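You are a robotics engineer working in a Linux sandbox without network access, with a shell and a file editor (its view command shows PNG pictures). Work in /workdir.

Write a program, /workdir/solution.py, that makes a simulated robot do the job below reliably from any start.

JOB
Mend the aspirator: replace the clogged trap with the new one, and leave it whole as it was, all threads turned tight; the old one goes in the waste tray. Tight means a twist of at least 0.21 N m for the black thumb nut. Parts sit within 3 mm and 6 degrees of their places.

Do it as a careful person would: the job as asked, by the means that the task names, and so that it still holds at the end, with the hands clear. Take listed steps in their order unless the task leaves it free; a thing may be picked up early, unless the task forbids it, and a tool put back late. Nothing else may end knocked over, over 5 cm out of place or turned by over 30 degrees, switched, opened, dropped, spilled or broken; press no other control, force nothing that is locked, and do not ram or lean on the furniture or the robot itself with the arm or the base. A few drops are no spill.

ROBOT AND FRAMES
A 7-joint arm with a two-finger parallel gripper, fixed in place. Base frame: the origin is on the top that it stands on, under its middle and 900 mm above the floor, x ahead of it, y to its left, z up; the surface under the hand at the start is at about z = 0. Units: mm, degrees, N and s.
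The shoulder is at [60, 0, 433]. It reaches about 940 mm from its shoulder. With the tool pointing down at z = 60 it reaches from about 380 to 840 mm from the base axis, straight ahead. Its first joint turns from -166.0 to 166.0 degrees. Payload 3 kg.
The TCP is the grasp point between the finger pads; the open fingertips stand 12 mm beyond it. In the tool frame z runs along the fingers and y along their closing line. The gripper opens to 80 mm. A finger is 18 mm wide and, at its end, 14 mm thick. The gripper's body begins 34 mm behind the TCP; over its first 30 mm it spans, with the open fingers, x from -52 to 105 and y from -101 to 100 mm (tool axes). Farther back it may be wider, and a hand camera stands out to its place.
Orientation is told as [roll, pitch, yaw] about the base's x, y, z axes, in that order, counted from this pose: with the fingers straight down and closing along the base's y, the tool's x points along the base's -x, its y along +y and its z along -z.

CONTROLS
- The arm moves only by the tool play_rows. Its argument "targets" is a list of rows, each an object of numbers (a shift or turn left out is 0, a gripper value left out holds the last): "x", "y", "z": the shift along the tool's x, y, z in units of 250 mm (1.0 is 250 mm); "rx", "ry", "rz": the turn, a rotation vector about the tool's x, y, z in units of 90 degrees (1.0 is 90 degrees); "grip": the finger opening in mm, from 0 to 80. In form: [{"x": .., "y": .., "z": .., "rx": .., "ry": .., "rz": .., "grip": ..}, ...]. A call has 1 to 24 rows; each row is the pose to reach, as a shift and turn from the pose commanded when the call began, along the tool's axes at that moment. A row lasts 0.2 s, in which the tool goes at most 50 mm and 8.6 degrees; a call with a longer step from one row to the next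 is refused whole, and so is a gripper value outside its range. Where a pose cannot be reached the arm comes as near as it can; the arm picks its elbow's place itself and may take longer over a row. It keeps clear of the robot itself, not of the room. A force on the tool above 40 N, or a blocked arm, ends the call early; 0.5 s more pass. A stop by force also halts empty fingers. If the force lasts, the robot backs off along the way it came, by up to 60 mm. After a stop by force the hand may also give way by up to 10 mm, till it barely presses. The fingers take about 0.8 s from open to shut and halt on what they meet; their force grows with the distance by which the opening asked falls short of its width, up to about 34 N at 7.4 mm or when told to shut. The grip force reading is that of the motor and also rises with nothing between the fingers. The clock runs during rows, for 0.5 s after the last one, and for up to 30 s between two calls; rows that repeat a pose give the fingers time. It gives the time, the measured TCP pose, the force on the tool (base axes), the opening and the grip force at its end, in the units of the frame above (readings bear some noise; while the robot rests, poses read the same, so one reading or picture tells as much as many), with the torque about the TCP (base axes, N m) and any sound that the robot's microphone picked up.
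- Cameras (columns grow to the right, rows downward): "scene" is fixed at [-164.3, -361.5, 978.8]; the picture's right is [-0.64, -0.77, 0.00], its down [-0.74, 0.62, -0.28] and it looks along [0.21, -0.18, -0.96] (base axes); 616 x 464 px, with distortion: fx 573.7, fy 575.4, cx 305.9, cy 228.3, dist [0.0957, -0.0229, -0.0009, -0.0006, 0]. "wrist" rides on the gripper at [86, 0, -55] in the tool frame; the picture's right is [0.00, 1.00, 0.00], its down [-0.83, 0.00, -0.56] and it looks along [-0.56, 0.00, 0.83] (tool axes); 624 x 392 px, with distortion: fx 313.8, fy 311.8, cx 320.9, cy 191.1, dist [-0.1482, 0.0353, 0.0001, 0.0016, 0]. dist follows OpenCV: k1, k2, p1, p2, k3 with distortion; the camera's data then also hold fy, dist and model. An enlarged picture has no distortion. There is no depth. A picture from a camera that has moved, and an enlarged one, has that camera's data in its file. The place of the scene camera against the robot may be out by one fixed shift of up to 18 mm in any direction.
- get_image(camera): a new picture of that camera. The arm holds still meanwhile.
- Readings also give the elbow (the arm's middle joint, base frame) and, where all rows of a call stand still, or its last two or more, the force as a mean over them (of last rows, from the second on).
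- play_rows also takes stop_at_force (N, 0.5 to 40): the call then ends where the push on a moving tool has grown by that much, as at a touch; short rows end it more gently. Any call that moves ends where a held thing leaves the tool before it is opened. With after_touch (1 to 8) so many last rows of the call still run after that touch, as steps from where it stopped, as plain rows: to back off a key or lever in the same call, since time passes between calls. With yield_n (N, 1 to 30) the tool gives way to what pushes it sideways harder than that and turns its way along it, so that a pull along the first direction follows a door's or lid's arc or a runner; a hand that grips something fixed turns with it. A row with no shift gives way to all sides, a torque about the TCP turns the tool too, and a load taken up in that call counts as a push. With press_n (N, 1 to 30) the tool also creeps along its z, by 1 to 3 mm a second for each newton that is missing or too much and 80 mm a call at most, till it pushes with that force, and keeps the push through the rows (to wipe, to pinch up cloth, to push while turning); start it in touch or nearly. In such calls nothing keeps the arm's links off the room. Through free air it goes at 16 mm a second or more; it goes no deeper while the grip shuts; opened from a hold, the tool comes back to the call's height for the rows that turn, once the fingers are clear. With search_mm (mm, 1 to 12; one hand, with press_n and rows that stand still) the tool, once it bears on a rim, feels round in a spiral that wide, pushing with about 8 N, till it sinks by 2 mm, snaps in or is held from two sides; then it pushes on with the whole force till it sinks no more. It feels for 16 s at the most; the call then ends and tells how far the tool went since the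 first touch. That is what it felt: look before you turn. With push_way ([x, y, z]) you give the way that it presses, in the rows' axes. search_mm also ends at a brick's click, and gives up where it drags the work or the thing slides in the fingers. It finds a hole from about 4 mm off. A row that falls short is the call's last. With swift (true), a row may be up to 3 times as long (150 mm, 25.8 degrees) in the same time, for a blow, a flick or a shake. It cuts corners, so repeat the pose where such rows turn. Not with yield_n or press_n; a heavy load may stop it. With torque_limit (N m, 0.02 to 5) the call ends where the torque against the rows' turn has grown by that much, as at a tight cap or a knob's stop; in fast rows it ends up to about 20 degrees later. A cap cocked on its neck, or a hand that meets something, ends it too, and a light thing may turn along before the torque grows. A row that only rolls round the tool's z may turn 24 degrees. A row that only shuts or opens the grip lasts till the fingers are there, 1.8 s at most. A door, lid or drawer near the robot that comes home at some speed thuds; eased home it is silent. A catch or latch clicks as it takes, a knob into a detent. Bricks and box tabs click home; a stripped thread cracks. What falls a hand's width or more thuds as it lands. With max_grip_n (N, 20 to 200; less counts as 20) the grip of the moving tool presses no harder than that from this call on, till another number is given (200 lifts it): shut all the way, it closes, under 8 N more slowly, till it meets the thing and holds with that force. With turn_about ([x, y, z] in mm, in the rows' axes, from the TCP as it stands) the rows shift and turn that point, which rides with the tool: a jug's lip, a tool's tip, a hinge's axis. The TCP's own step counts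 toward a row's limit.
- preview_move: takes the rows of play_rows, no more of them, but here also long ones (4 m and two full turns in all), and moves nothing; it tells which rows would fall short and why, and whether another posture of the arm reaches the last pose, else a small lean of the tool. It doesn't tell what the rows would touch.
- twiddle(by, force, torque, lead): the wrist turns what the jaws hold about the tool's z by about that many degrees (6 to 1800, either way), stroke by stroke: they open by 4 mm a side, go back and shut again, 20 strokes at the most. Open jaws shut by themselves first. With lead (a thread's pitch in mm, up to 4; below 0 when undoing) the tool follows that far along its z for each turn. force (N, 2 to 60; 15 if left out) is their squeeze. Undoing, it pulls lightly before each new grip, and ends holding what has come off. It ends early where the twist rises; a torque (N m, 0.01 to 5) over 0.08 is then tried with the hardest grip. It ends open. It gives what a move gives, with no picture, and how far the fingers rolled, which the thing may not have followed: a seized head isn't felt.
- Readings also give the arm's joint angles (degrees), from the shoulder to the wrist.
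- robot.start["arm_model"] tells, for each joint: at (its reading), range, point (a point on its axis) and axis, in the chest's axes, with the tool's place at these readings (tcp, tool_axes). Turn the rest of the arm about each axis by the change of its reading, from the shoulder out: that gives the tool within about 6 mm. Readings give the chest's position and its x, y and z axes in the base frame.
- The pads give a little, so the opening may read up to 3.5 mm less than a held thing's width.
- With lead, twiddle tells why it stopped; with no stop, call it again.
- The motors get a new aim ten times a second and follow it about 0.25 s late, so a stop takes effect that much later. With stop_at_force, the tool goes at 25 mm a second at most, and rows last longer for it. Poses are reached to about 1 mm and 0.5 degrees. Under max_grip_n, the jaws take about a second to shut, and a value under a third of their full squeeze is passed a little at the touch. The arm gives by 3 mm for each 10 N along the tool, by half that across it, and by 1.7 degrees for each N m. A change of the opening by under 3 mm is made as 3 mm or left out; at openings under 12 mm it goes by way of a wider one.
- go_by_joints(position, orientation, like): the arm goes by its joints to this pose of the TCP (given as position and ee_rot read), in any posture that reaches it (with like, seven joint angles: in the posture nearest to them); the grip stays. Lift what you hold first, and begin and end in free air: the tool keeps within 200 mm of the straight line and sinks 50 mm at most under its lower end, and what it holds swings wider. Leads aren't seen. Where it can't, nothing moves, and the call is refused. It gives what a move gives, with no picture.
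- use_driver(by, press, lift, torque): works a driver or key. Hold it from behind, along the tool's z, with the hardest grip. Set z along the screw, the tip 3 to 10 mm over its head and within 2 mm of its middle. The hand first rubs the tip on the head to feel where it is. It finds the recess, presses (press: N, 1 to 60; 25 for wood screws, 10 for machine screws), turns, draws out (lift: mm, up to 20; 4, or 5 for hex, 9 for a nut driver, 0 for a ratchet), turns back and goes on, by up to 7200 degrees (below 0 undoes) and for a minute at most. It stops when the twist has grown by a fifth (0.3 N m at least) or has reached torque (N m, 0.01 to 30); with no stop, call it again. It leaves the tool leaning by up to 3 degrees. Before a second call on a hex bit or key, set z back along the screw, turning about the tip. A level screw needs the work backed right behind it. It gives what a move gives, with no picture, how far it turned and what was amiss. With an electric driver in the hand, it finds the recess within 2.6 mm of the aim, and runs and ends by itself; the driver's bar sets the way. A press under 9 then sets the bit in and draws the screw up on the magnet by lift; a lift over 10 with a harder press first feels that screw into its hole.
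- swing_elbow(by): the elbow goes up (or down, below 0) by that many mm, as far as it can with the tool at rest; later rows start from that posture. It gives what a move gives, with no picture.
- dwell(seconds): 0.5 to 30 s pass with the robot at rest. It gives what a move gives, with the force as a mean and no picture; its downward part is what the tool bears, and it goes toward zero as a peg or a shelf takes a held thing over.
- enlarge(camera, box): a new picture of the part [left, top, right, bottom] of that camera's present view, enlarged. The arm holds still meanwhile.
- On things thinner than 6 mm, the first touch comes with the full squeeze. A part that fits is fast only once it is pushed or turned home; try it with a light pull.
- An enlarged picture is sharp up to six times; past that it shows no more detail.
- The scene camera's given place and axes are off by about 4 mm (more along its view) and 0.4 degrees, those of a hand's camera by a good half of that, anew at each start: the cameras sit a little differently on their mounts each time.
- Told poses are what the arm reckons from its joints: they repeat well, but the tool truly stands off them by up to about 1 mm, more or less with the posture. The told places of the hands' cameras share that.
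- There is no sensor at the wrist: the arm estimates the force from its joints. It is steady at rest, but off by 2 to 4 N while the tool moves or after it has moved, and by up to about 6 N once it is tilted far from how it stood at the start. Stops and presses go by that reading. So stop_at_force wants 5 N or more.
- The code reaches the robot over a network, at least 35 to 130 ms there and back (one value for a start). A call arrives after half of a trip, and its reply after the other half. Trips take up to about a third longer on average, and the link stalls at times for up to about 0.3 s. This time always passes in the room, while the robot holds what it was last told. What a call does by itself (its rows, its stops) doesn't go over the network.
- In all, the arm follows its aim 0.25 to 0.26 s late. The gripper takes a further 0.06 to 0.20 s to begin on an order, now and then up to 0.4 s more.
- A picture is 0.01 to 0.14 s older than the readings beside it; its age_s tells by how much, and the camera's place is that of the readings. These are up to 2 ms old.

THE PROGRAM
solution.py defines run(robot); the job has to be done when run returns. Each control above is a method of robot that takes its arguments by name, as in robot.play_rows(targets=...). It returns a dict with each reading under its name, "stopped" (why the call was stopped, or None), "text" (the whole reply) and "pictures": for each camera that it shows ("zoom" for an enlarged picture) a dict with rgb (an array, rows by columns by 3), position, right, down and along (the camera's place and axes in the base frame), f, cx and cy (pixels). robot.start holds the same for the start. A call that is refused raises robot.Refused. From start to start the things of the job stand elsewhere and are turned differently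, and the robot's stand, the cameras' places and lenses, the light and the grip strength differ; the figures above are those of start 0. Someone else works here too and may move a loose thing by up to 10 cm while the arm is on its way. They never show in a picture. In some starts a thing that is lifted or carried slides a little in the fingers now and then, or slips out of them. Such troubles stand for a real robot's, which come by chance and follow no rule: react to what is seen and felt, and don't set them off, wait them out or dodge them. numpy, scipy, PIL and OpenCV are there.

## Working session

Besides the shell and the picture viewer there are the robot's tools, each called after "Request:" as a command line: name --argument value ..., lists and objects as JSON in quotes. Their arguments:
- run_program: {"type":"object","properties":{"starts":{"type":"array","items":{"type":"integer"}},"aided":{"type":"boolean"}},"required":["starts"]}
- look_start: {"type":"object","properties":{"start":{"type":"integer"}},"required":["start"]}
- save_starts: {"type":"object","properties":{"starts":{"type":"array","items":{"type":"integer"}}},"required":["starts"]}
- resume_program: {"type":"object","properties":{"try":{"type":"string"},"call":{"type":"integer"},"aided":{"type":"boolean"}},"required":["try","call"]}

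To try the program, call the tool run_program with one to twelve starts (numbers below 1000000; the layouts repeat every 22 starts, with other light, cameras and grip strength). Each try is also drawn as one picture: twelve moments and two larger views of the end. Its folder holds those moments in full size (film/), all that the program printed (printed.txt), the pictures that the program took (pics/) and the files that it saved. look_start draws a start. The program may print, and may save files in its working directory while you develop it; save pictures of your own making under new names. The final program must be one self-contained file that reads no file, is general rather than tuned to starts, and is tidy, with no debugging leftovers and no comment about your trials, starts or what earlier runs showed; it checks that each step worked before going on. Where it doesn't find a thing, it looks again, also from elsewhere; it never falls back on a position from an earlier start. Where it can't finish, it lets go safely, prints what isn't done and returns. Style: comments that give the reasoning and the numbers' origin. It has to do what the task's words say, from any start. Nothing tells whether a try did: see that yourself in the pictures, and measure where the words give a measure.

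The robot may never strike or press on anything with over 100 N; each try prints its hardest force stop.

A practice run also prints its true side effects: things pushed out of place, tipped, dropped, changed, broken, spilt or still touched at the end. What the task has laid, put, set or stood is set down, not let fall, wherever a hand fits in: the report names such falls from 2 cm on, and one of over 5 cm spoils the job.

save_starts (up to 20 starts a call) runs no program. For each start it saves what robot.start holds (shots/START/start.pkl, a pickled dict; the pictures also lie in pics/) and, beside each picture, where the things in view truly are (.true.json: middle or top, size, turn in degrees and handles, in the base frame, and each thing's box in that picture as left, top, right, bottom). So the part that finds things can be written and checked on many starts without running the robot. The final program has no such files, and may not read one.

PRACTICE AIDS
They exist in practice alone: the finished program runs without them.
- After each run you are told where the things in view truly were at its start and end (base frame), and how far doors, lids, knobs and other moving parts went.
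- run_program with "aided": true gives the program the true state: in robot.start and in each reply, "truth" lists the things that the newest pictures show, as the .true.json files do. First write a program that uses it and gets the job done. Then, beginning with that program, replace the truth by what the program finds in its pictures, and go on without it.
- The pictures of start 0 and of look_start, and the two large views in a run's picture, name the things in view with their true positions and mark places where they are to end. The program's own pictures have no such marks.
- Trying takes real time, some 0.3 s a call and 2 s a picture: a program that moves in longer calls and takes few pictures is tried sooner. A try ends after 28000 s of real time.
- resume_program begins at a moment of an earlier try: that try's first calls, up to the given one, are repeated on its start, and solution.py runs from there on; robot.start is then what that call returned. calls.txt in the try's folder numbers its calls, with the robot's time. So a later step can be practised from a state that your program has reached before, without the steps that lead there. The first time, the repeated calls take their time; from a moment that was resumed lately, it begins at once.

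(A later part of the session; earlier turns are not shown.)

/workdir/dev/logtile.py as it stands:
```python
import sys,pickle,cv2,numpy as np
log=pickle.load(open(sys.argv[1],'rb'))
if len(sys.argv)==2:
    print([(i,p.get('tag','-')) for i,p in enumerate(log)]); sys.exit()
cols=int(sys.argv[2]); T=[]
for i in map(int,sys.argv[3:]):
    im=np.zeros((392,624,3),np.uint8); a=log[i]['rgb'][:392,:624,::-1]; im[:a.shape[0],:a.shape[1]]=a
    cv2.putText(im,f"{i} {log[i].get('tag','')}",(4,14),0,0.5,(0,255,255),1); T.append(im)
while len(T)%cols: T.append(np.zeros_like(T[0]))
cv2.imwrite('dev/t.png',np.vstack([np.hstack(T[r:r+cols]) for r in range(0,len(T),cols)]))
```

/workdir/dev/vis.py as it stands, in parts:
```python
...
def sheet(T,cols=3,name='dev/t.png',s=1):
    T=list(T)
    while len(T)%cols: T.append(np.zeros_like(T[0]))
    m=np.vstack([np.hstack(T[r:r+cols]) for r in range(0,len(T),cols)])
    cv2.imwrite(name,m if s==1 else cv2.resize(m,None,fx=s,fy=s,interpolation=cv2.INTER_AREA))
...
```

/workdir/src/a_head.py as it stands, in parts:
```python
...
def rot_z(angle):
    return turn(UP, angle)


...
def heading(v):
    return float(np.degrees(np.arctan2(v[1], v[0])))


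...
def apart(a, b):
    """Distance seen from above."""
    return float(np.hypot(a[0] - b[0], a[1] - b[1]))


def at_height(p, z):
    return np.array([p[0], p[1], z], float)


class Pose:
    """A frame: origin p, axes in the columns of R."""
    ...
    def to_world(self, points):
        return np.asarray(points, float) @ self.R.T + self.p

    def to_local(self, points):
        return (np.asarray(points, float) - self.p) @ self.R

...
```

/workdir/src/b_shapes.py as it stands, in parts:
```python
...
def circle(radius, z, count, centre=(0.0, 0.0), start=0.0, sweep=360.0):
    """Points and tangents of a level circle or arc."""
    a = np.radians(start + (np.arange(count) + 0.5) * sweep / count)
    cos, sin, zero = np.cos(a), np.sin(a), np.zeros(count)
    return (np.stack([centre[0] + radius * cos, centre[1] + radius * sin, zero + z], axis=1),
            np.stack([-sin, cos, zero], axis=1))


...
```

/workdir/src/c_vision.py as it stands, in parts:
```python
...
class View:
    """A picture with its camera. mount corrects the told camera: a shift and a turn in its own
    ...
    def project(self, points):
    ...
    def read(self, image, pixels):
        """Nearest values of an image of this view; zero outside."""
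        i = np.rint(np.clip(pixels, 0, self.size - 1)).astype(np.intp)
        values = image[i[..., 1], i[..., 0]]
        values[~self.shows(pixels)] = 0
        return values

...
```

```bash
cd /workdir && cat src/c_vision.py && cat dev/lib1.py && cat dev/vis.py
```

```text
# ------------------------------------------------------------------------------------ vision

class View:
    """A picture with its camera. mount corrects the told camera: a shift and a turn in its own
    axes. hand, the tool's pose and the jaws' opening, tells what the fingers hide."""

    def __init__(self, picture, mount=np.zeros(6), hand=None):
        self.picture, self.hand = picture, hand
        self.rgb = np.asarray(picture["rgb"], np.float32)
        self.focal = np.array([picture["f"], picture.get("fy", picture["f"])])
        self.centre = np.array([picture["cx"], picture["cy"]])
        self.dist = np.asarray(picture.get("dist", np.zeros(5)), float)
        self.size = np.array(self.rgb.shape[1::-1])
        self.fields = {}
        self.set_mount(mount)

    def set_mount(self, mount):
        axes = np.stack([self.picture[k] for k in ("right", "down", "along")], axis=1)
        fix = Pose(mount[:3], Rotation.from_rotvec(mount[3:], degrees=True).as_matrix())
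        self.camera = Pose(self.picture["position"], axes) @ fix

    def project(self, points):
        q = self.camera.to_local(points)
        xy = q[..., :2] / np.maximum(q[..., 2:], 1.0)
        if self.dist.any():
            k1, k2, p1, p2, k3 = self.dist
            x, y = xy[..., 0], xy[..., 1]
            r2 = np.minimum(x * x + y * y, 3.0)  # the polynomial only holds inside the picture
            gain = 1 + r2 * (k1 + r2 * (k2 + r2 * k3))
            xy = np.stack([x * gain + 2 * p1 * x * y + p2 * (r2 + 2 * x * x),
                           y * gain + p1 * (r2 + 2 * y * y) + 2 * p2 * x * y], axis=-1)
        return xy * self.focal + self.centre

    def on_level(self, pixel, z):
        """The point at height z that a pixel shows."""
        xy = ((np.asarray(pixel, float) - self.centre) / self.focal).reshape(1, 1, 2)
        ray = self.camera.R @ np.append(cv2.undistortPoints(xy, np.eye(3), self.dist), 1.0)
        return self.camera.p + ray * (z - self.camera.p[2]) / ray[2]

    def scale(self, point):
        """Pixels per mm at a point."""
        return self.focal[0] / max(self.camera.to_local(point)[2], 20.0)

    def shows(self, pixels, margin=2):
        return np.all((pixels >= margin) & (pixels <= self.size - 1 - margin), axis=-1)

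    def read(self, image, pixels):
        """Nearest values of an image of this view; zero outside."""
        i = np.rint(np.clip(pixels, 0, self.size - 1)).astype(np.intp)
        values = image[i[..., 1], i[..., 0]]
        values[~self.shows(pixels)] = 0
        return values

    def colours(self, points):
        if "colour" not in self.fields:
            self.fields["colour"] = cv2.GaussianBlur(self.rgb, (0, 0), 1.2)
        return self.read(self.fields["colour"], self.project(points))

    def edge_field(self, blur):
        """Edges as complex numbers: twice their direction as the angle, so that light-to-dark
        equals dark-to-light, and a length that saturates at 1 well above the picture's grain."""
        blur = max(0.8, round(blur * 2) / 2)
        if blur not in self.fields:
            smooth = cv2.GaussianBlur(self.rgb, (0, 0), blur)
            gx = cv2.Sobel(smooth, cv2.CV_32F, 1, 0, scale=0.125)
            gy = cv2.Sobel(smooth, cv2.CV_32F, 0, 1, scale=0.125)
            xx, yy, xy = (gx * gx).sum(2), (gy * gy).sum(2), (gx * gy).sum(2)
            grain = max(9 * np.percentile(xx + yy, 35), 2.0 / blur ** 2)
            self.fields[blur] = ((xx - yy + 2j * xy) / (xx + yy + grain)).astype(np.complex64)
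        return self.fields[blur]

    def normals(self, points, tangents):
        """Pixels of outline points and the unit normals of the outline there."""
        pixels = self.project(points)
        along = unit(self.project(points + 0.1 * tangents) - pixels + 1e-9)
        return pixels, along[..., ::-1] * [1, -1]

    def nearest_edges(self, pixels, normals, reach):
        """Along each normal the best edge within reach pixels, and how clear it is (0 to 1)."""
        if "sharp" not in self.fields:
            self.fields["sharp"] = cv2.GaussianBlur(self.rgb, (0, 0), 1.0)
        steps = np.arange(-reach - 2, reach + 3)
        path = (pixels[:, None] + steps[:, None] * normals[:, None]).astype(np.float32)
        line = cv2.remap(self.fields["sharp"], path[..., 0], path[..., 1], cv2.INTER_LINEAR,
                         borderMode=cv2.BORDER_REPLICATE)
        slope = np.linalg.norm(line[:, 2:] - line[:, :-2], axis=2)
        before, here, after = slope[:, :-2], slope[:, 1:-1], slope[:, 2:]
        peaks = np.where((here >= before) & (here >= after), here, 0)
        best = np.argmax(np.sqrt(peaks) * np.exp(-(steps[2:-2] / reach) ** 2), axis=1)
        a, b, c, peak = (v[np.arange(len(pixels)), best] for v in (before, here, after, peaks))
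        offset = steps[2:-2][best] + np.clip(0.5 * (a - c) / np.minimum(a - 2 * b + c, -1e-6), -1, 1)
        return pixels + offset[:, None] * normals, peak / np.hypot(peak, 8.0)


def visible_outline(view, shape, pose):
    """Points and tangents (in the shape's frame) of the edges that neither the shape itself nor
    the fingers hide."""
    eye = pose.to_local(view.camera.p)
    points, tangents = shape.outline(eye)
    sight = points[:, None] + np.r_[1.5:12:1.5, 12:90:3][:, None] * unit(eye - points)[:, None]
    hidden = shape.contains(sight)
    if view.hand is not None:
        tool, opening = view.hand
        q = tool.to_local(pose.to_world(sight))
        out = np.abs(q[..., 1]) - opening / 2
        hidden |= (np.abs(q[..., 0]) < 11) & (q[..., 2] < 13) & (out > -1) & (out < 28)
    keep = ~hidden.any(axis=1) & view.shows(view.project(pose.to_world(points)), -20)
    return points[keep], tangents[keep]


def edge_match(view, points, tangents, shifts, blur):
    """For each shift of an outline, how well the picture's edges run along it (at most 1)."""
    if len(points) < 12:
        return np.zeros(len(shifts))
    normals = view.normals(points, tangents)[1]
    wanted = (normals[:, 0] - 1j * normals[:, 1]) ** 2
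    found = view.read(view.edge_field(blur), view.project(points + shifts[:, None]))
    return (found * wanted.astype(np.complex64)).real.mean(axis=1)


def match(view, shape, pose):
    """The quality of a fit: the edge match at a blur of a quarter millimetre."""
    points, tangents = visible_outline(view, shape, pose)
    return float(edge_match(view, pose.to_world(points), tangents @ pose.R.T, np.zeros((1, 3)),
                            0.25 * view.scale(pose.p))[0])


def nudged(pose, frame, move):
    """The pose shifted along and turned about the axes of frame."""
    spin = Rotation.from_rotvec(frame.R @ move[3:], degrees=True).as_matrix()
    return Pose(frame.p + spin @ (pose.p - frame.p) + frame.R @ move[:3], spin @ pose.R)


def lattice(spans, step):
    """All combinations of whole steps within plus and minus each span."""
    axes = [np.arange(-int(s / step), int(s / step) + 1) * step for s in spans]
    return np.stack(np.meshgrid(*axes, indexing="ij"), axis=-1).reshape(-1, len(spans))


def search(view, shape, pose, frame, spans, step, keep=1):
    """The best (match, pose) pairs on a lattice: shifts and turns of up to spans in frame."""
    shifts = lattice(spans[:3], step) @ frame.R.T
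    found = []
    for spin in lattice(spans[3:], np.degrees(1.4 * step / shape.radius)):
        trial = nudged(pose, frame, np.r_[0, 0, 0, spin])
        points, tangents = visible_outline(view, shape, trial)
        scores = edge_match(view, trial.to_world(points), tangents @ trial.R.T, shifts,
                            0.5 * step * view.scale(pose.p))
        found += [(scores[i], trial.shifted(shifts[i])) for i in np.argsort(-scores)[:keep]]
    return sorted(found, key=lambda f: -f[0])[:keep]


def refine(view, shape, pose, frame, play, reach=1.0):
    """Pull the outline onto the nearest edges. play gives, for the six moves in frame, how far
    each may be expected to go (0: not at all)."""
    play = np.asarray(play, float)
    free = play > 0
    move = np.zeros(6)
    scale = view.scale(pose.p)
    for width in (reach, 0.6 * reach, 0.4 * reach):
        now = nudged(pose, frame, move)
        points, tangents = visible_outline(view, shape, now)
        if len(points) < 12:
            break
        pixels, normals = view.normals(now.to_world(points), tangents @ now.R.T)
        edges, clear = view.nearest_edges(pixels, normals, max(2, int(round(width * scale))))
        clear *= view.shows(pixels)

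        def misfit(values):
            trial = np.zeros(6)
            trial[free] = values
            off = ((view.project(nudged(pose, frame, trial).to_world(points)) - edges) * normals).sum(1)
            tolerance = max(0.6, 0.25 * width * scale)
            return np.r_[clear * np.sign(off) * np.sqrt(np.log1p((off / tolerance) ** 2)), values / play[free]]

        move[free] = least_squares(misfit, move[free], max_nfev=12).x
    return nudged(pose, frame, move)


def fit(view, shape, pose, frame, spans, play, step=0.8):
    """Search, then refine the few best finds: returns the pose and its quality."""
    fits = [refine(view, shape, start, frame, play, 1.3 * step)
            for _, start in search(view, shape, pose, frame, spans, step, keep=4)]
    qualities = [match(view, shape, f) for f in fits]
    return fits[int(np.argmax(qualities))], max(qualities)

import numpy as np, cv2, time, pickle
from scipy.spatial.transform import Rotation as Rot
R0=np.diag([-1.,1,-1])
def rz(a): return Rot.from_euler('z',a,degrees=True).as_matrix()
def orient(yaw,pitch=0,roll=0): return Rot.from_euler('xyz',[roll,pitch,yaw],degrees=True).as_matrix()@R0
def wrap(a): return (a+180)%360-180
def azim(p): return np.degrees(np.arctan2(p[1],p[0]-60))
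def project(pic,P):
    P=np.atleast_2d(P)-pic['position']; z=P@pic['along']; x=P@pic['right']/z; y=P@pic['down']/z
    if 'dist' in pic:
        k1,k2,p1,p2,k3=pic['dist']; r2=x*x+y*y; g=1+k1*r2+k2*r2*r2+k3*r2**3
        x,y=x*g+2*p1*x*y+p2*(r2+2*x*x), y*g+p1*(r2+2*y*y)+2*p2*x*y
    return np.stack([pic['f']*x+pic['cx'],pic.get('fy',pic['f'])*y+pic['cy']],-1)
class Arm:
    def __init__(s,robot):
        s.r=robot; s.note(robot.start); s.sync(); s.log=[]; s.intr=None
    def note(s,rep):
        s.rep=rep
        if 'position' in rep:
            s.p=np.array(rep['position'],float); e=rep['ee_rot']; s.R=orient(e[2],e[1],e[0]); s.q=rep['joint angles']
        if 'truth' in rep: s.truth=rep['truth']
        return rep
    def sync(s): s.cp=s.p.copy(); s.cR=s.R.copy()
    def show(s,tag=''):
        r=s.rep
        print(tag,'t',r.get('time_s'),r.get('position'),r.get('ee_rot'),'F',r.get('wrist_force'),'T',r.get('wrist_torque'),'w',r.get('width'),r.get('finger_force'),'q',np.round(r.get('joint angles')).astype(int),(r.get('stopped') or '')[:90],r.get('sound',''))
    def play(s,poses,**kw):
        for i in range(0,len(poses),24):
            rows=[]
            for ps in poses[i:i+24]:
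                a=s.cR.T@(ps[0]-s.cp)/250; b=Rot.from_matrix(s.cR.T@ps[1]).as_rotvec(degrees=True)/90
                r=dict(zip(('x','y','z','rx','ry','rz'),map(float,np.round([*a,*b],6))))
                if len(ps)>2: r['grip']=float(ps[2])
                rows.append(r)
            p0=s.cp
            s.note(s.r.play_rows(targets=rows,**kw))
            if s.rep['stopped']:
                d=ps[0]-p0; n=np.linalg.norm(d)
                if n>1e-6 and 'on the row' in s.rep['stopped']: s.cp=p0+d/n*((s.p-p0)@d/n)
                else: s.sync()
                break
            s.cp=np.array(ps[0],float); s.cR=ps[1]
        return s.rep
    def yaw(s):
        y=Rot.from_matrix(s.cR@R0).as_euler('xyz',degrees=True)[2]; az=azim(s.cp)
        return az+(y-az+135)%360-135
    def move(s,p,yaw=None,step=45,grip=None,**kw):
        p=np.array(p,float); y0=s.yaw(); az=azim(p)
        y1=y0 if yaw is None else az+(yaw-az+135)%360-135
        n=int(max(1,np.ceil(np.linalg.norm(p-s.cp)/step),np.ceil(abs(y1-y0)/8)))
        return s.play([(s.cp+(p-s.cp)*k/n,orient(y0+(y1-y0)*k/n))+(() if grip is None else (grip,)) for k in range(1,n+1)],**kw)
    def setgrip(s,w,**kw): return s.play([(s.cp,s.cR,w)],**kw)
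    def settle(s,tol=0.4):
        for k in range(3):
            s.play([(s.cp+1.8*(1-i/6)*np.array([np.cos(i*2.4),np.sin(i*2.4),0]),s.cR) for i in range(7)])
            e=s.cp-s.p
            if np.linalg.norm(e[:2])<tol: break
            tgt=s.cp.copy(); s.cp=s.cp-0.7*e; s.play([(tgt,s.cR)]) if k==2 else None
            if k<2:
                s.play([(tgt,s.cR)])
    def thing(s,name): return [t for t in s.truth if t['name']==name]
    def pic(s,cam='wrist'):
        r=s.r.get_image(camera=cam)
        if 'truth' in r: s.truth=r['truth']
        pic=r['pictures'][cam]
        if cam=='wrist': s.intr=pic; s.intr_at=(s.p.copy(),s.R.copy())
        s.log.append(dict(pic,tool=(s.p.copy(),s.R.copy()),truth=getattr(s,'truth',None),width=s.rep.get('width')))
        return pic
    def zoom_at(s,P,size,tag=''):
        cam=dict(s.r.start['pictures']['wrist']); st=s.r.start; e=st['ee_rot']; Rs=orient(e[2],e[1],e[0]); M=s.R@Rs.T
        cam['position']=s.p+M@(cam['position']-np.array(st['position']))
        for k in ('right','down','along'): cam[k]=M@cam[k]
        uv=project(cam,P)[0]; d=(np.array(P)-cam['position'])@cam['along']
        h=min(max(size/d*cam['f']/2,33),195); w=h*624/392
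        u=np.clip(uv[0],w,624-w); v=np.clip(uv[1],h,392-h)
        r=s.r.enlarge(camera='wrist',box=[int(b) for b in (u-w,v-h,u+w,v+h)])
        pic=r['pictures']['zoom']
        s.log.append(dict(pic,tool=(s.p.copy(),s.R.copy()),truth=getattr(s,'truth',None),tag=tag,width=s.rep.get('width')))
        return pic
    def save(s): pickle.dump(s.log,open('log.pkl','wb'))
def posture(p,yaw,tilt=0):
    az=azim(p); t=np.radians(tilt); r=np.hypot(p[0]-60,p[1])+207*np.sin(t)-88*np.cos(t); h=p[2]+207*np.cos(t)+88*np.sin(t)-433
    L1,L2=np.hypot(316,82.5),np.hypot(384,82.5); D=np.hypot(r,h)
    g=np.degrees(np.arccos(np.clip((L1**2+L2**2-D**2)/(2*L1*L2),-1,1))); j4=180+26.75-g
    a=np.degrees(np.arccos(np.clip((L1**2+D**2-L2**2)/(2*L1*D),-1,1)))
    j2=90-np.degrees(np.arctan2(h,r))-a-14.63
    return [float(v) for v in (az,j2,0,j4,0,180-j2-j4+tilt,(az-yaw+225)%360-225)]
import pickle,sys,time
for f in ('a_head','b_shapes','c_vision'): exec(open(f'src/{f}.py').read())
def mk(e,mount=np.zeros(6)):
    return View(e,mount,(Pose(*e['tool']),e['width'] or 80))
def draw(view,items,tag=''):
    im=np.zeros((392,624,3),np.uint8); a=view.rgb[:392,:624,::-1].astype(np.uint8); im[:a.shape[0],:a.shape[1]]=a
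    for shape,pose in items:
        for u in view.project(pose.to_world(visible_outline(view,shape,pose)[0])): cv2.circle(im,tuple(int(v) for v in (u*8).round()),9,(0,0,255),-1,cv2.LINE_AA,3)
    cv2.putText(im,tag,(4,14),0,0.5,(0,255,255),1); return im
def sheet(T,cols=3,name='dev/t.png',s=1):
    T=list(T)
    while len(T)%cols: T.append(np.zeros_like(T[0]))
    m=np.vstack([np.hstack(T[r:r+cols]) for r in range(0,len(T),cols)])
    cv2.imwrite(name,m if s==1 else cv2.resize(m,None,fx=s,fy=s,interpolation=cv2.INTER_AREA))
np.set_printoptions(suppress=True,precision=2,linewidth=160)
```

```bash
cd /workdir && cat dev/g3.py dev/e5.py dev/e6.py && cat shots/4/pics/*scene*.true.json | head -60; ls shots/4 shots/4/pics; nproc; free -g
```

```text
exec(open('dev/vis.py').read())
import json
D=[];TR=[]
for s_ in range(40):
    t=json.load(open(f'shots/{s_}/pics/000_scene.true.json'))['things']; n=[np.array(x['centre']) for x in t if 'nut' in x['name']]; D.append(np.linalg.norm(n[0]-n[1]))
    t={x['name']:x for x in t}
    if 'suction waste' in t: TR.append(rot_z(-t['clamp bar']['yaw'])@(np.array(t['suction waste']['top'])-t['clamp bar']['centre']))
print(np.mean(D),np.mean(TR,0),np.std(TR,0))
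L=pickle.load(open('runs/008_start4/log.pkl','rb')); M=pickle.load(open('runs/009_start4/log.pkl','rb'))
idx=[1,2,4,5,7,8,10,11]; N=[np.array([481,212,141.]),np.array([390,154,141.])]
V=[];pts=[]
for j,i in enumerate(idx):
    v=mk(L[i]); p=Pose(N[j%2]); q,s=fit(v,NUT,p,p,[7,7,0,0,0,0],[3,3,3,0,0,0]); V.append(v); pts.append(v.project(q.p+[0,0,16]))
def res(x):
    r=[]
    for j,v in enumerate(V):
        v.set_mount(x[:6]); P=np.array([*x[6:8],157])+rot_z(x[8])@[54*(2*(j%2)-1),0,0]; r.append((v.project(P)-pts[j])/v.scale(P)/0.2)
    return np.concatenate(r+[x[:3]/2.5,x[3:6]/0.25])
s=least_squares(res,[0]*6+[435,183,-148]); print(s.x,(res(s.x)[:16]*0.2)); cal=s.x[:6]; c=s.x[6:8]
pickle.dump((cal,s.x),open('dev/cal4.pkl','wb'))
def dims(views,circles,c,tag,free_c=False,reach=(1.0,.6,.4)):
    # fit each circle's r and z (and a common centre)
    x=np.r_[np.ravel(circles),c].astype(float); x0=x.copy()
    for w in reach:
        obs=[]
        for v in views:
            for k in range(len(circles)):
                P,T=circle(x[2*k],x[2*k+1],80,x[-2:]); 
                if circles[k][0]<0: pass
                px,n=v.normals(P,T); e,cl=v.nearest_edges(px,n,max(2,int(w*v.scale(P[0])))); obs.append((v,k,e,n,cl*v.shows(px)))
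        def r(x): return np.concatenate([cl*((v.project(circle(x[2*k],x[2*k+1],80,x[-2:])[0])-e)*n).sum(1) for v,k,e,n,cl in obs]+[(x[-2:]-c)*(0.1 if free_c else 30),(x-x0)[:-2]*0.1])
        x=least_squares(r,x,loss='cauchy',f_scale=0.8).x
    print(tag,x,np.median(np.abs(r(x))).round(2))
m=lambda e: mk(e,cal)
for k in (0,1): dims([m(L[i]) for i in idx[k::2]],[(4.3,157),(14.8,157)],c+(rot_z(s.x[8])@[54*(2*k-1),0,0])[:2],'nut',True)
dims([m(L[47]),m(L[48])],[(29,100),(24,100)],c,'housing',True,(2,1,.6,.4))
dims([m(L[47]),m(L[48])],[(5.8,116.5),(4.8,117.5)],c,'stem')
dims([m(L[41]),m(L[36])],[(29,102.5)],c,'flange',True)
dims([m(L[41]),m(L[36])],[(12.5,121.5)],c,'knob')
dims([m(L[34])],[(29,130)],c,'dome')
dims([m(L[25])],[(2.8,153),(4.8,141)],c+(rot_z(s.x[8])@[-54,0,0])[:2],'stud')
dims([m(L[26])],[(2.8,153),(4.8,141)],c+(rot_z(s.x[8])@[54,0,0])[:2],'stud')
print([(i,p.get('tag')) for i,p in enumerate(M) if 'tag' in p])
T=[]
for e,sh,p in ((L[34],DOME,[*c,103]),(L[39],DOME,[599,326,8]),(L[45],BAFFLE,[639,263,8]),(L[41],BAFFLE,[*c,91]),(L[17],NUT,[501,342,8]),(L[48],TRAP,[*c,54.5]),(L[32],BAR,[579,397,8]),([e for e in M if e.get('tag')=='new'][0],TRAP,[552,104,8]),(L[47],HOUSING,[*c,50])):
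    v=m(e); p=Pose(p,rot_z(-148)); q,sc=fit(v,sh,p,p,[5,5,0,0,0,3*(sh is BAR)],[3,3,0,0,0,3*(sh is BAR)]); print(q.p,q.yaw,round(sc,2)); T.append(draw(v,[(sh,q)]))
sheet(T)
def run(robot):
    A=Arm(robot); t0=time.time()
    import os
    try: job(A,robot)
    finally: A.save(); print('real',time.time()-t0)
def job(A,robot):
    c=np.array([435.,183,0]); byaw=-148
    if 'wrist' not in robot.start.get('pictures',{}): robot.start.setdefault('pictures',{})['wrist']=A.pic()
    B=lambda x,y,z: c+rz(byaw)@np.array([x,y,z],float)
    out=byaw+180
    def T(name): A.pic(); print('   ',[(t['name'],t['centre'],t['yaw'],t['tilt']) for t in A.truth if name in t['name']])
    def down(z,f=7):
        A.move([A.cp[0],A.cp[1],z],step=5,stop_at_force=f); A.show('down')
    def up(z): A.move([A.cp[0],A.cp[1],z])
    A.move(B(0,0,135),out,grip=30); A.settle(); down(114.5); A.zoom_at(B(0,0,100),70,'old open'); A.setgrip(0); A.show('old'); A.move(A.cp+[0,0,50],step=10); up(220); A.zoom_at(A.p-[0,0,25],80,'held old')
    tray=np.array([272.,20,12]); taz=azim(tray)
    Rt=lambda t: rz(taz)@Rot.from_euler('y',t,degrees=True).as_matrix()@R0
    y0=A.yaw(); p0=A.cp; p1=tray+[15,0,170]
    A.play([(p0+(p1-p0)*k/8, rz((y0-taz)*(1-k/8))@Rt(14*k/8)) for k in range(1,9)]); A.show('tray'); A.pic()
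    p0=A.cp; A.play([(p0-[0,0,30*k],A.cR) for k in range(1,4)]); A.show('tray')
    p0=A.cp; A.play([(p0-[0,0,5*k],A.cR) for k in range(1,7)],stop_at_force=7); A.show('tray'); A.pic(); A.setgrip(40); T('trap'); A.pic('scene')
    p0=A.cp; A.play([(p0+[0,0,40*k],A.cR) for k in range(1,5)]); T('trap')
    p0=A.cp; p1=np.array([552,104,220.]); A.play([(p0+(p1-p0)*k/8, Rt(14*(1-k/8))) for k in range(1,9)])
    A.move([552,104,150],byaw); A.pic(); A.zoom_at([552,104,40],80,'new')
    A.move([552,104,90],grip=30); A.settle(); down(68); A.setgrip(0); A.show('new'); up(220); A.zoom_at(A.p-[0,0,25],80,'held new')
    A.move(B(0,0,220),out); A.move(B(0,0,170)); A.settle(); A.zoom_at(A.p-[0,0,25],80,'held new'); down(105); A.setgrip(30); up(200); T('trap'); A.zoom_at(B(0,0,100),80,'new in')
    def fetch(P,yaw,z,w,name,size,zin,zlo):
        A.move(B(*P,200),yaw,grip=w); A.move(B(*P,z+20)); A.settle(); A.move(B(*P,z),step=10); A.setgrip(0); A.show(name); up(200); A.move(B(0,0,200),out); A.move(B(0,0,zin)); A.settle(); A.zoom_at(A.p-[0,0,8],size,'held '+name); down(zlo); A.setgrip(w); up(200); T(name); A.zoom_at(B(0,0,zlo),size,name+' in')
    fetch((-215,40),out+180,35,50,'baffle',80,150,110)
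    fetch((-215,-35),out+180,27,80,'dome',90,155,112)
    fetch((-235,-105),out,21.5,50,'bar',150,175,135)
    for P,n in (((-140,-100),B(-54,0,0)),((-140,-40),B(54,0,0))):
        A.move(B(*P,200),out+180,grip=50); A.move(B(*P,43)); A.settle(); A.move(B(*P,23),step=10); A.setgrip(0); A.show('nut'); up(200)
        az=azim(n); A.move(n+[0,0,200],az+177); A.move(n+[0,0,176]); A.settle(); A.zoom_at(A.p-[0,0,8],50,'held nut'); down(155); T('nut')
        A.move(A.cp+[0,0,1]);A.show('eased')
        for k in range(8):
            rows=[dict(grip=0)]+[dict(rz=24*j/90) for j in range(1,12)]+[dict(rz=264/90,grip=38)]+[dict(rz=24*j/90) for j in range(10,-1,-1)]
            A.note(robot.play_rows(targets=rows)); A.show('stroke'); A.move(A.cp-[0,0,0.92])
            if k in(0,1,7): T('nut')
        if P[1]==-100:
            A.setgrip(0)
            for k in range(40):
                A.play([(A.cp,rz(-8)@A.cR)]); print(A.rep['ee_rot'][2],A.rep['wrist_torque'][2],A.rep['wrist_force'][2],A.rep['stopped'],end=' | ')
                if A.rep['wrist_torque'][2]>0.55 or A.yaw()-az<-95: break
            print(); T('nut')
            A.setgrip(45)
        else:
            A.note(robot.twiddle(by=720,lead=1.25,torque=0.3)); print(A.rep['text']); A.sync(); T('nut')
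        up(200)
def run(robot):
    A=Arm(robot); t0=time.time()
    try: job(A,robot)
    finally: A.save(); print('real',time.time()-t0)
def job(A,robot):
    nuts=[np.array(t['centre']) for t in A.thing('black thumb nut')]
    for i,n in enumerate(nuts):
        az=azim(n); p=n+[0,0,80]; yw=az+45
        like=posture(p,yw); A.note(robot.go_by_joints(position=[float(v) for v in p],orientation=[0,0,float(wrap(yw))],like=like)); A.sync(); A.show('gbj'); print(np.round(like),p)
        A.move([n[0],n[1],170],yw,grip=45); A.settle(); A.move([n[0],n[1],156],step=15); A.setgrip(0); A.show('nut')
        o=[]
        for k in range(8):
            A.play([(A.cp,rz(6)@A.cR)]); o.append((round(wrap(A.rep['ee_rot'][2]-yw),1),A.rep['wrist_torque'][2]))
        print(o); o=[]
        if i==0:
          for k in range(45):
            A.play([(A.cp,rz(-4)@A.cR)]); o.append((round(wrap(A.rep['ee_rot'][2]-yw),1),A.rep['wrist_torque'][2]))
            if 'sound' in A.rep['text'] or 'crack' in A.rep['text']: print(A.rep['text']); 
          print(' '.join(f'{a}:{b}' for a,b in o)); A.pic(); print(A.thing('black thumb nut')[i], n, A.thing('clamp bar')[0]['yaw'])
        else:
          for tl in (0.25,0.35,0.45):
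            y0=A.yaw(); A.note(robot.play_rows(targets=[dict(rz=3*j/90) for j in range(1,25)],torque_limit=tl)); A.show('lim'); print(A.rep['stopped'], wrap(A.rep['ee_rot'][2]-yw)); A.sync()
            A.note(robot.dwell(seconds=1)); print(A.rep['wrist_torque']);  A.pic(); print(A.thing('black thumb nut')[i]['yaw']-A.thing('clamp bar')[0]['yaw'])
            A.setgrip(38); print(A.rep['wrist_torque']); A.setgrip(0)
        A.setgrip(45); A.move(A.cp+[0,0,70])
{"time_s": 0.0, "things": [{"name": "new trap", "centre": [552.0, 104.0, 40.0], "size": [44.0, 44.0, 63.0], "yaw": 171.0, "tilt": 0, "foot_top_z": [8.0, 71.0], "box": [207, 179, 236, 210]}, {"name": "blue baffle", "centre": [435.0, 183.0, 107.0], "size": [58.0, 58.0, 32.0], "yaw": -148.0, "tilt": 0, "foot_top_z": [91.0, 122.0], "box": [273, 214, 309, 254]}, {"name": "clear dome", "centre": [435.0, 183.0, 117.0], "size": [58.0, 58.0, 28.0], "yaw": -148.0, "tilt": 0, "foot_top_z": [103.0, 131.0], "box": [268, 209, 309, 253]}, {"name": "clamp bar", "centre": [435.0, 183.0, 136.0], "size": [136.0, 24.0, 10.0], "yaw": -148.0, "tilt": 0, "foot_top_z": [131.0, 141.0], "box": [244, 205, 332, 255]}, {"name": "black thumb nut", "centre": [481.0, 212.0, 149.0], "size": [30.0, 30.0, 16.0], "yaw": -148.0, "tilt": 0, "foot_top_z": [141.0, 157.0], "box": [242, 230, 264, 254]}, {"name": "black thumb nut", "centre": [390.0, 154.0, 149.0], "size": [30.0, 30.0, 16.0], "yaw": -148.0, "tilt": 0, "foot_top_z": [141.0, 157.0], "box": [312, 194, 333, 217]}, {"name": "suction waste", "top": [272.0, 20.0, 12.0], "size": [94.0, 124.0], "yaw": -148.0}, {"name": "leaflet", "centre": [627.0, -58.0, 133.0], "size": [420.0, 193.0, 265.0], "yaw": -149.0, "tilt": 0, "foot_top_z": [0.0, 265.0], "box": [-17, -15, 325, 207]}, {"name": "waste tray", "centre":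 [272.0, 20.0, 22.0], "size": [100.0, 130.0, 28.0], "yaw": -148.0, "tilt": 0, "foot_top_z": [8.0, 36.0], "box": [354, 112, 443, 203]}]}shots/4:
pics
start.pkl

shots/4/pics:
000_scene.json
000_scene.png
000_scene.true.json
000_wrist.json
000_wrist.png
000_wrist.true.json
2
               total        used        free      shared  buff/cache   available
Mem:               3           0           3           0           0           3
Swap:              0           0           0
```

View /workdir/dev/m0.png

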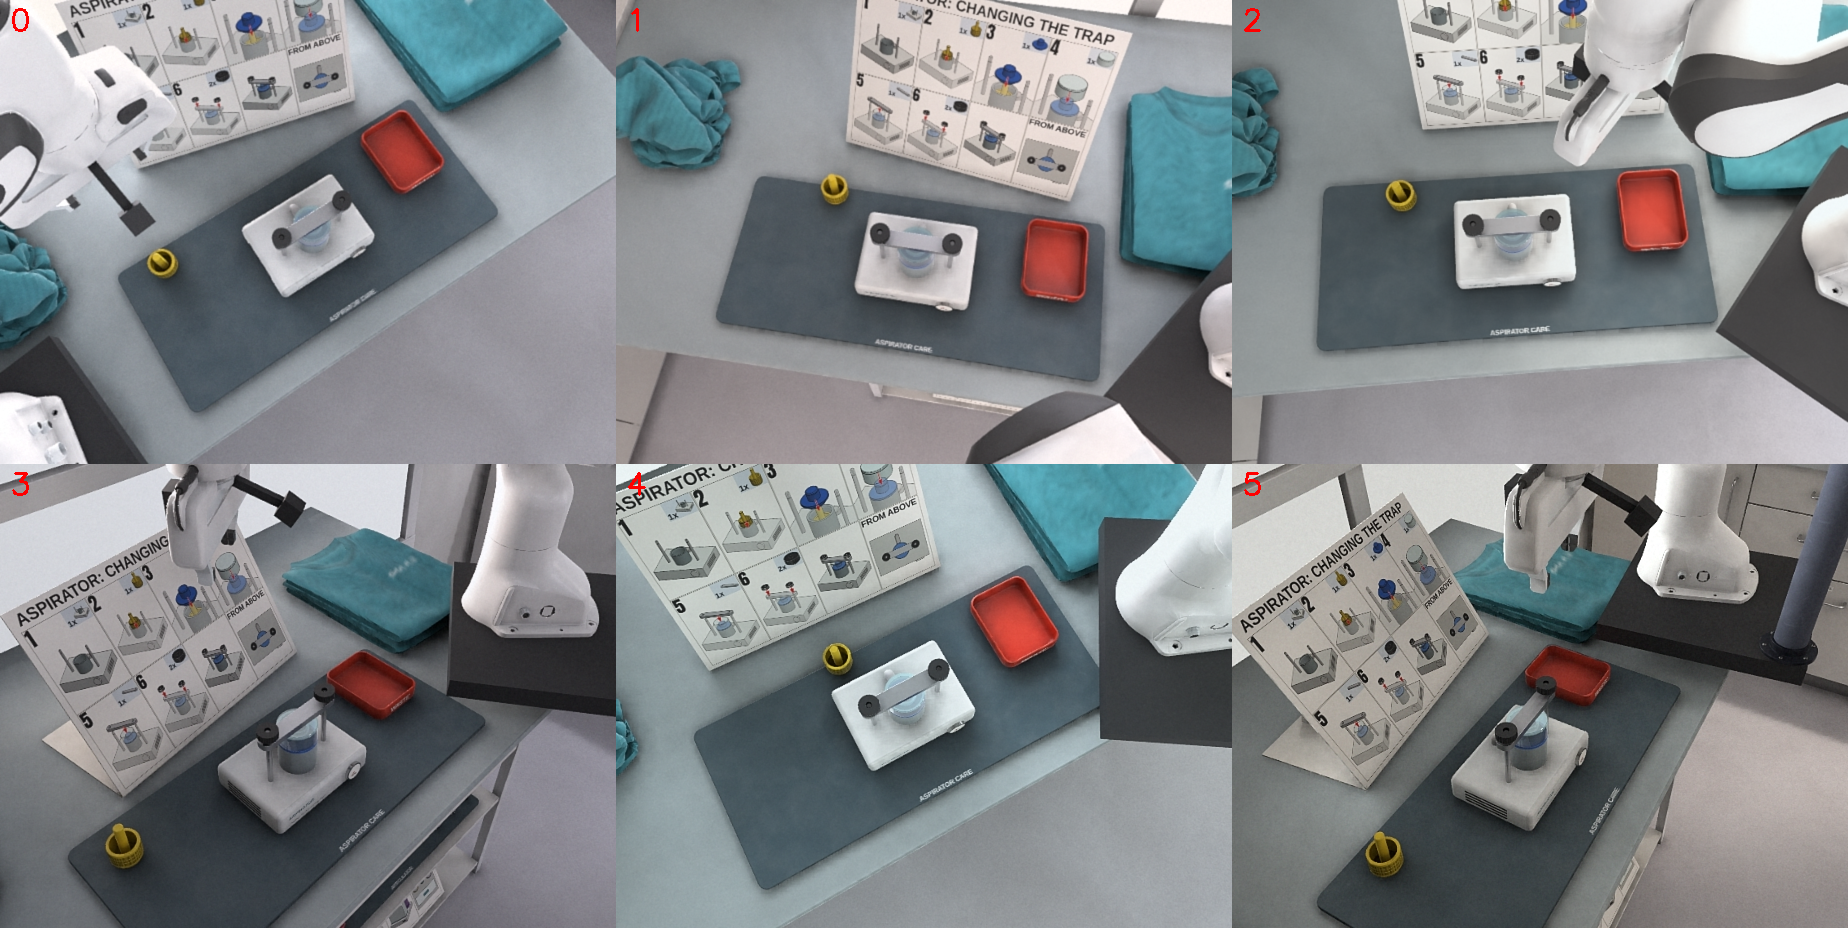

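```bash
cd /workdir && cat > dev/lay.py <<'E'
exec(open('dev/vis.py').read())
import json
for s in range(22):
    t={x['name']:x for x in json.load(open(f'shots/{s}/pics/000_scene.true.json'))['things']}
    st=pickle.load(open(f'shots/{s}/start.pkl','rb'))
    b=t['clamp bar']; B=Pose(at_height(b['centre'],0),rot_z(b['yaw']))
    sh=np.array([60,0,0.])
    f=lambda p:(int(apart(p,sh)),int(heading(np.array(p)-sh)))
    print(s,'asp',b['centre'][:2],b['yaw'],f(b['centre']),'base',B.to_local(sh)[:2].round(),'tray',f(t['waste tray']['centre']) if 'waste tray' in t else None,'new',(B.to_local(t['new trap']['centre'])[:2].round(),f(t['new trap']['centre'])) if 'new trap' in t else None,'hand',B.to_local(st['position']).round(),st['ee_rot'][2])
print(st.keys())
E
python3 dev/lay.py; python3 dev/logtile.py runs/008_start4/log.pkl 4 14 17 25 29 34 36 41 42 45 47 48 44
```

```text
0 asp [23.0, -532.0] -97.0 (533, -93) base [-533.  -28.] tray None new (array([-230.,  104.]), (329, -73)) hand [-204.  115.  370.] 0.0
1 asp [488.0, 255.0] -144.0 (498, 30) base [496. -45.] tray None new (array([-164.,  120.]), (680, 21)) hand [  93. -373.  360.] 0.1
2 asp [465.0, 278.0] -140.0 (491, 34) base [489. -47.] tray (281, 19) new (array([-180.,  101.]), (685, 27)) hand [129.  60. 341.] 0.1
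3 asp [355.0, 376.0] -124.0 (477, 51) base [477. -34.] tray (265, 37) new (array([-252.,   73.]), (736, 47)) hand [ -9. 126. 345.] 0.0
4 asp [435.0, 183.0] -148.0 (417, 26) base [415. -44.] tray (212, 5) new (array([-57., 129.]), (502, 11)) hand [219. 249. 411.] 0.0
5 asp [157.0, 507.0] -98.0 (516, 79) base [516. -25.] tray (300, 67) new (array([-222.,   89.]), (745, 73)) hand [ 17. -33. 383.] 0.1
6 asp [161.0, -492.0] -80.0 (502, -78) base [-502.  -14.] tray None new (array([-139.,  126.]), (388, -58)) hand [-130. -202.  383.] 0.0
7 asp [390.0, 386.0] -127.0 (507, 49) base [507. -31.] tray None new (array([-165.,  129.]), (690, 39)) hand [  25. -273.  368.] 0.0
8 asp [455.0, 300.0] -137.0 (496, 37) base [493. -50.] tray None new (array([-226.,   90.]), (733, 31)) hand [ 162. -222.  428.] -0.1
9 asp [494.0, 242.0] -146.0 (496, 29) base [495. -42.] tray (286, 15) new (array([-224.,   75.]), (728, 24)) hand [-15. -73. 362.] 0.0
10 asp [114.0, -499.0] -86.0 (501, -83) base [-502.  -19.] tray None new (array([-189.,   67.]), (324, -70)) hand [-53. 134. 373.] 0.0
11 asp [197.0, -470.0] 122.0 (489, -73) base [ 471. -133.] tray None new (array([-245.,   79.]), (746, -74)) hand [  45. -244.  440.] 0.0
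12 asp [447.0, 190.0] -148.0 (431, 26) base [429. -44.] tray (223, 7) new (array([-245.,  116.]), (692, 18)) hand [ 73.  21. 380.] -0.1
13 asp [359.0, 404.0] -123.0 (502, 53) base [502. -31.] tray (287, 40) new (array([-53., 120.]), (574, 41)) hand [  47. -188.  336.] 0.0
14 asp [359.0, -409.0] -58.0 (506, -53) base [-505.  -37.] tray None new (array([-205.,  106.]), (332, -32)) hand [-123.  -20.  393.] 0.0
15 asp [187.0, -486.0] -77.0 (502, -75) base [-502.  -14.] tray (730, -71) new (array([-234.,  110.]), (295, -52)) hand [-14. -60. 376.] 0.0
16 asp [59.0, -453.0] -94.0 (453, -90) base [-452.  -31.] tray (681, -87) new (array([-191.,  110.]), (296, -65)) hand [ 59. -30. 377.] 0.0
17 asp [211.0, -511.0] -76.0 (532, -73) base [-532.  -23.] tray None new (array([-135.,  111.]), (419, -57)) hand [-94.  14. 392.] 0.1
18 asp [78.0, -521.0] -90.0 (521, -88) base [-521.  -18.] tray None new (array([-187.,   94.]), (352, -71)) hand [-154. -175.  364.] 0.0
19 asp [489.0, 261.0] -144.0 (502, 31) base [500. -41.] tray (290, 17) new (array([-61., 128.]), (586, 19)) hand [162.  63. 419.] 0.1
20 asp [364.0, 407.0] -124.0 (508, 53) base [507. -24.] tray (292, 40) new (array([-165.,   94.]), (682, 46)) hand [167. -43. 395.] 0.0
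21 asp [461.0, 296.0] -139.0 (498, 36) base [497. -40.] tray (286, 22) new (array([-17., 122.]), (538, 23)) hand [176. 168. 440.] 0.1
dict_keys(['stopped', 'text', 'time_s', 'position', 'ee_rot', 'wrist_force', 'wrist_torque', 'width', 'finger_force', 'joint angles', 'elbow', 'chest position', 'chest axes', 'pictures', 'arm_model'])
```

View /workdir/dev/t.png

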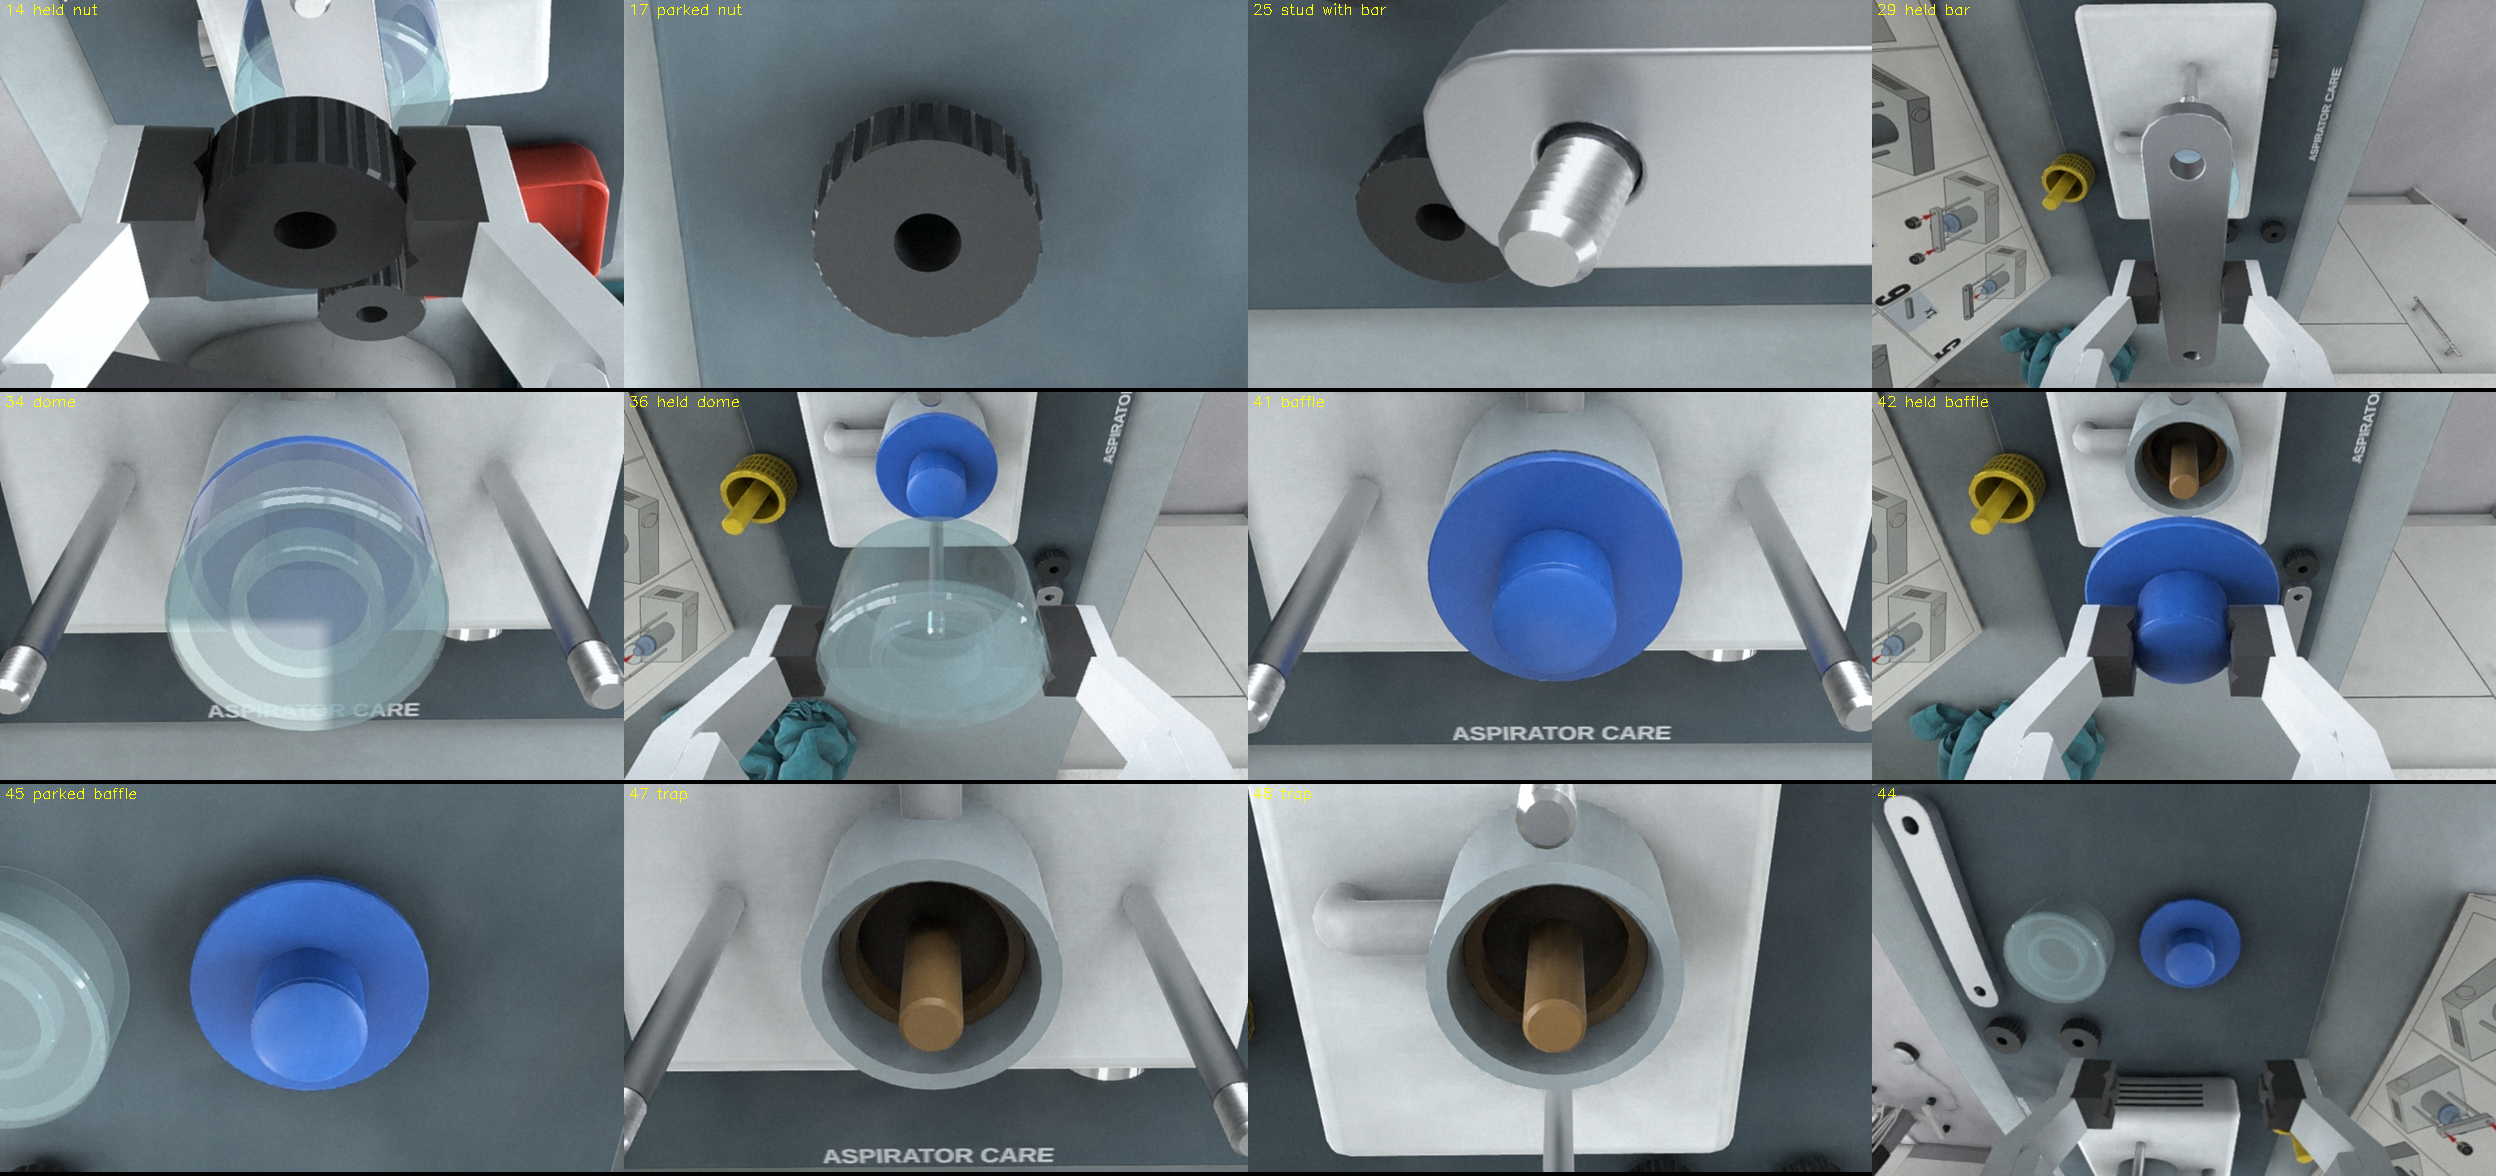

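```bash
cd /workdir && df -h . | tail -1; du -sh runs; cat > dev/lay2.py <<'E'
exec(open('dev/vis.py').read())
import json
T=[]
for s in range(40):
    t={x['name']:x for x in json.load(open(f'shots/{s}/pics/000_scene.true.json'))['things']}
    st=pickle.load(open(f'shots/{s}/start.pkl','rb'))
    b=t['clamp bar']; B=Pose(at_height(b['centre'],0),rot_z(b['yaw']))
    if s<22 and 'leaflet' in t:
        l=t['leaflet']; L=Pose(at_height(l['centre'],0),rot_z(l['yaw']))
        print(s,B.to_local(L.to_world([[-210,-96.5,0],[210,-96.5,0]]))[:,:2].round().ravel(),B.to_local(t['new trap']['centre'])[:2].round() if 'new trap' in t else '',st['chest position'],end=' | ')
    if s in(4,3,12,16):
        v=View(st['pictures']['scene']); im=v.rgb[...,::-1].astype(np.uint8).copy()
        for x in range(-100,201,50):
            for y in range(-200,201,50):
                u=v.project(np.array([x,y,100.])); cv2.circle(im,tuple(int(a) for a in u),2,(0,255,255) if (x,y)!=(0,0) else (0,0,255),-1)
        for P in ([[-210,-96.5,0],[210,-96.5,0],[210,37,265],[-210,37,265]],):
            l=t['leaflet']; L=Pose(at_height(l['centre'],0),rot_z(l['yaw'])); cv2.polylines(im,[v.project(L.to_world(P)).astype(np.int32)],True,(0,0,255))
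        cv2.polylines(im,[v.project(B.to_world([[-310,-135,8],[310,-135,8],[310,135,8],[-310,135,8]])).astype(np.int32)],True,(0,255,0))
        cv2.polylines(im,[v.project(B.to_world([[-92,-63,50],[92,-63,50],[92,78,50],[-92,78,50]])).astype(np.int32)],True,(0,255,0))
        T.append(im)
print(st['arm_model'])
sheet(T,2)
E
python3 dev/lay2.py
```

```text
/dev/vda        252G  1.6G   80G   2% /
158M	runs
0 [-186.  288.  221.  186.] [-230.  104.] [0.1, -0.1, 433.0] | 2 [-147.  228.  273.  236.] [-180.  101.] [-0.1, -0.1, 433.0] | 3 [-202.  161.  214.  220.] [-252.   73.] [-0.1, 0.1, 433.2] | 4 [-247.  213.  173.  206.] [-57. 129.] [-0.0, -0.1, 432.9] | 10 [-204.  248.  213.  204.] [-189.   67.] [0.0, -0.0, 433.3] | 12 [-147.  156.  266.  236.] [-245.  116.] [-0.1, -0.0, 433.0] | 15 [-151.  181.  269.  181.] [-234.  110.] [-0.0, -0.1, 433.1] | Traceback (most recent call last):
  File "/workdir/dev/lay2.py", line 17, in <module>
    l=t['leaflet']; L=Pose(at_height(l['centre'],0),rot_z(l['yaw'])); cv2.polylines(im,[v.project(L.to_world(P)).astype(np.int32)],True,(0,0,255))
      ~^^^^^^^^^^^
KeyError: 'leaflet'
```

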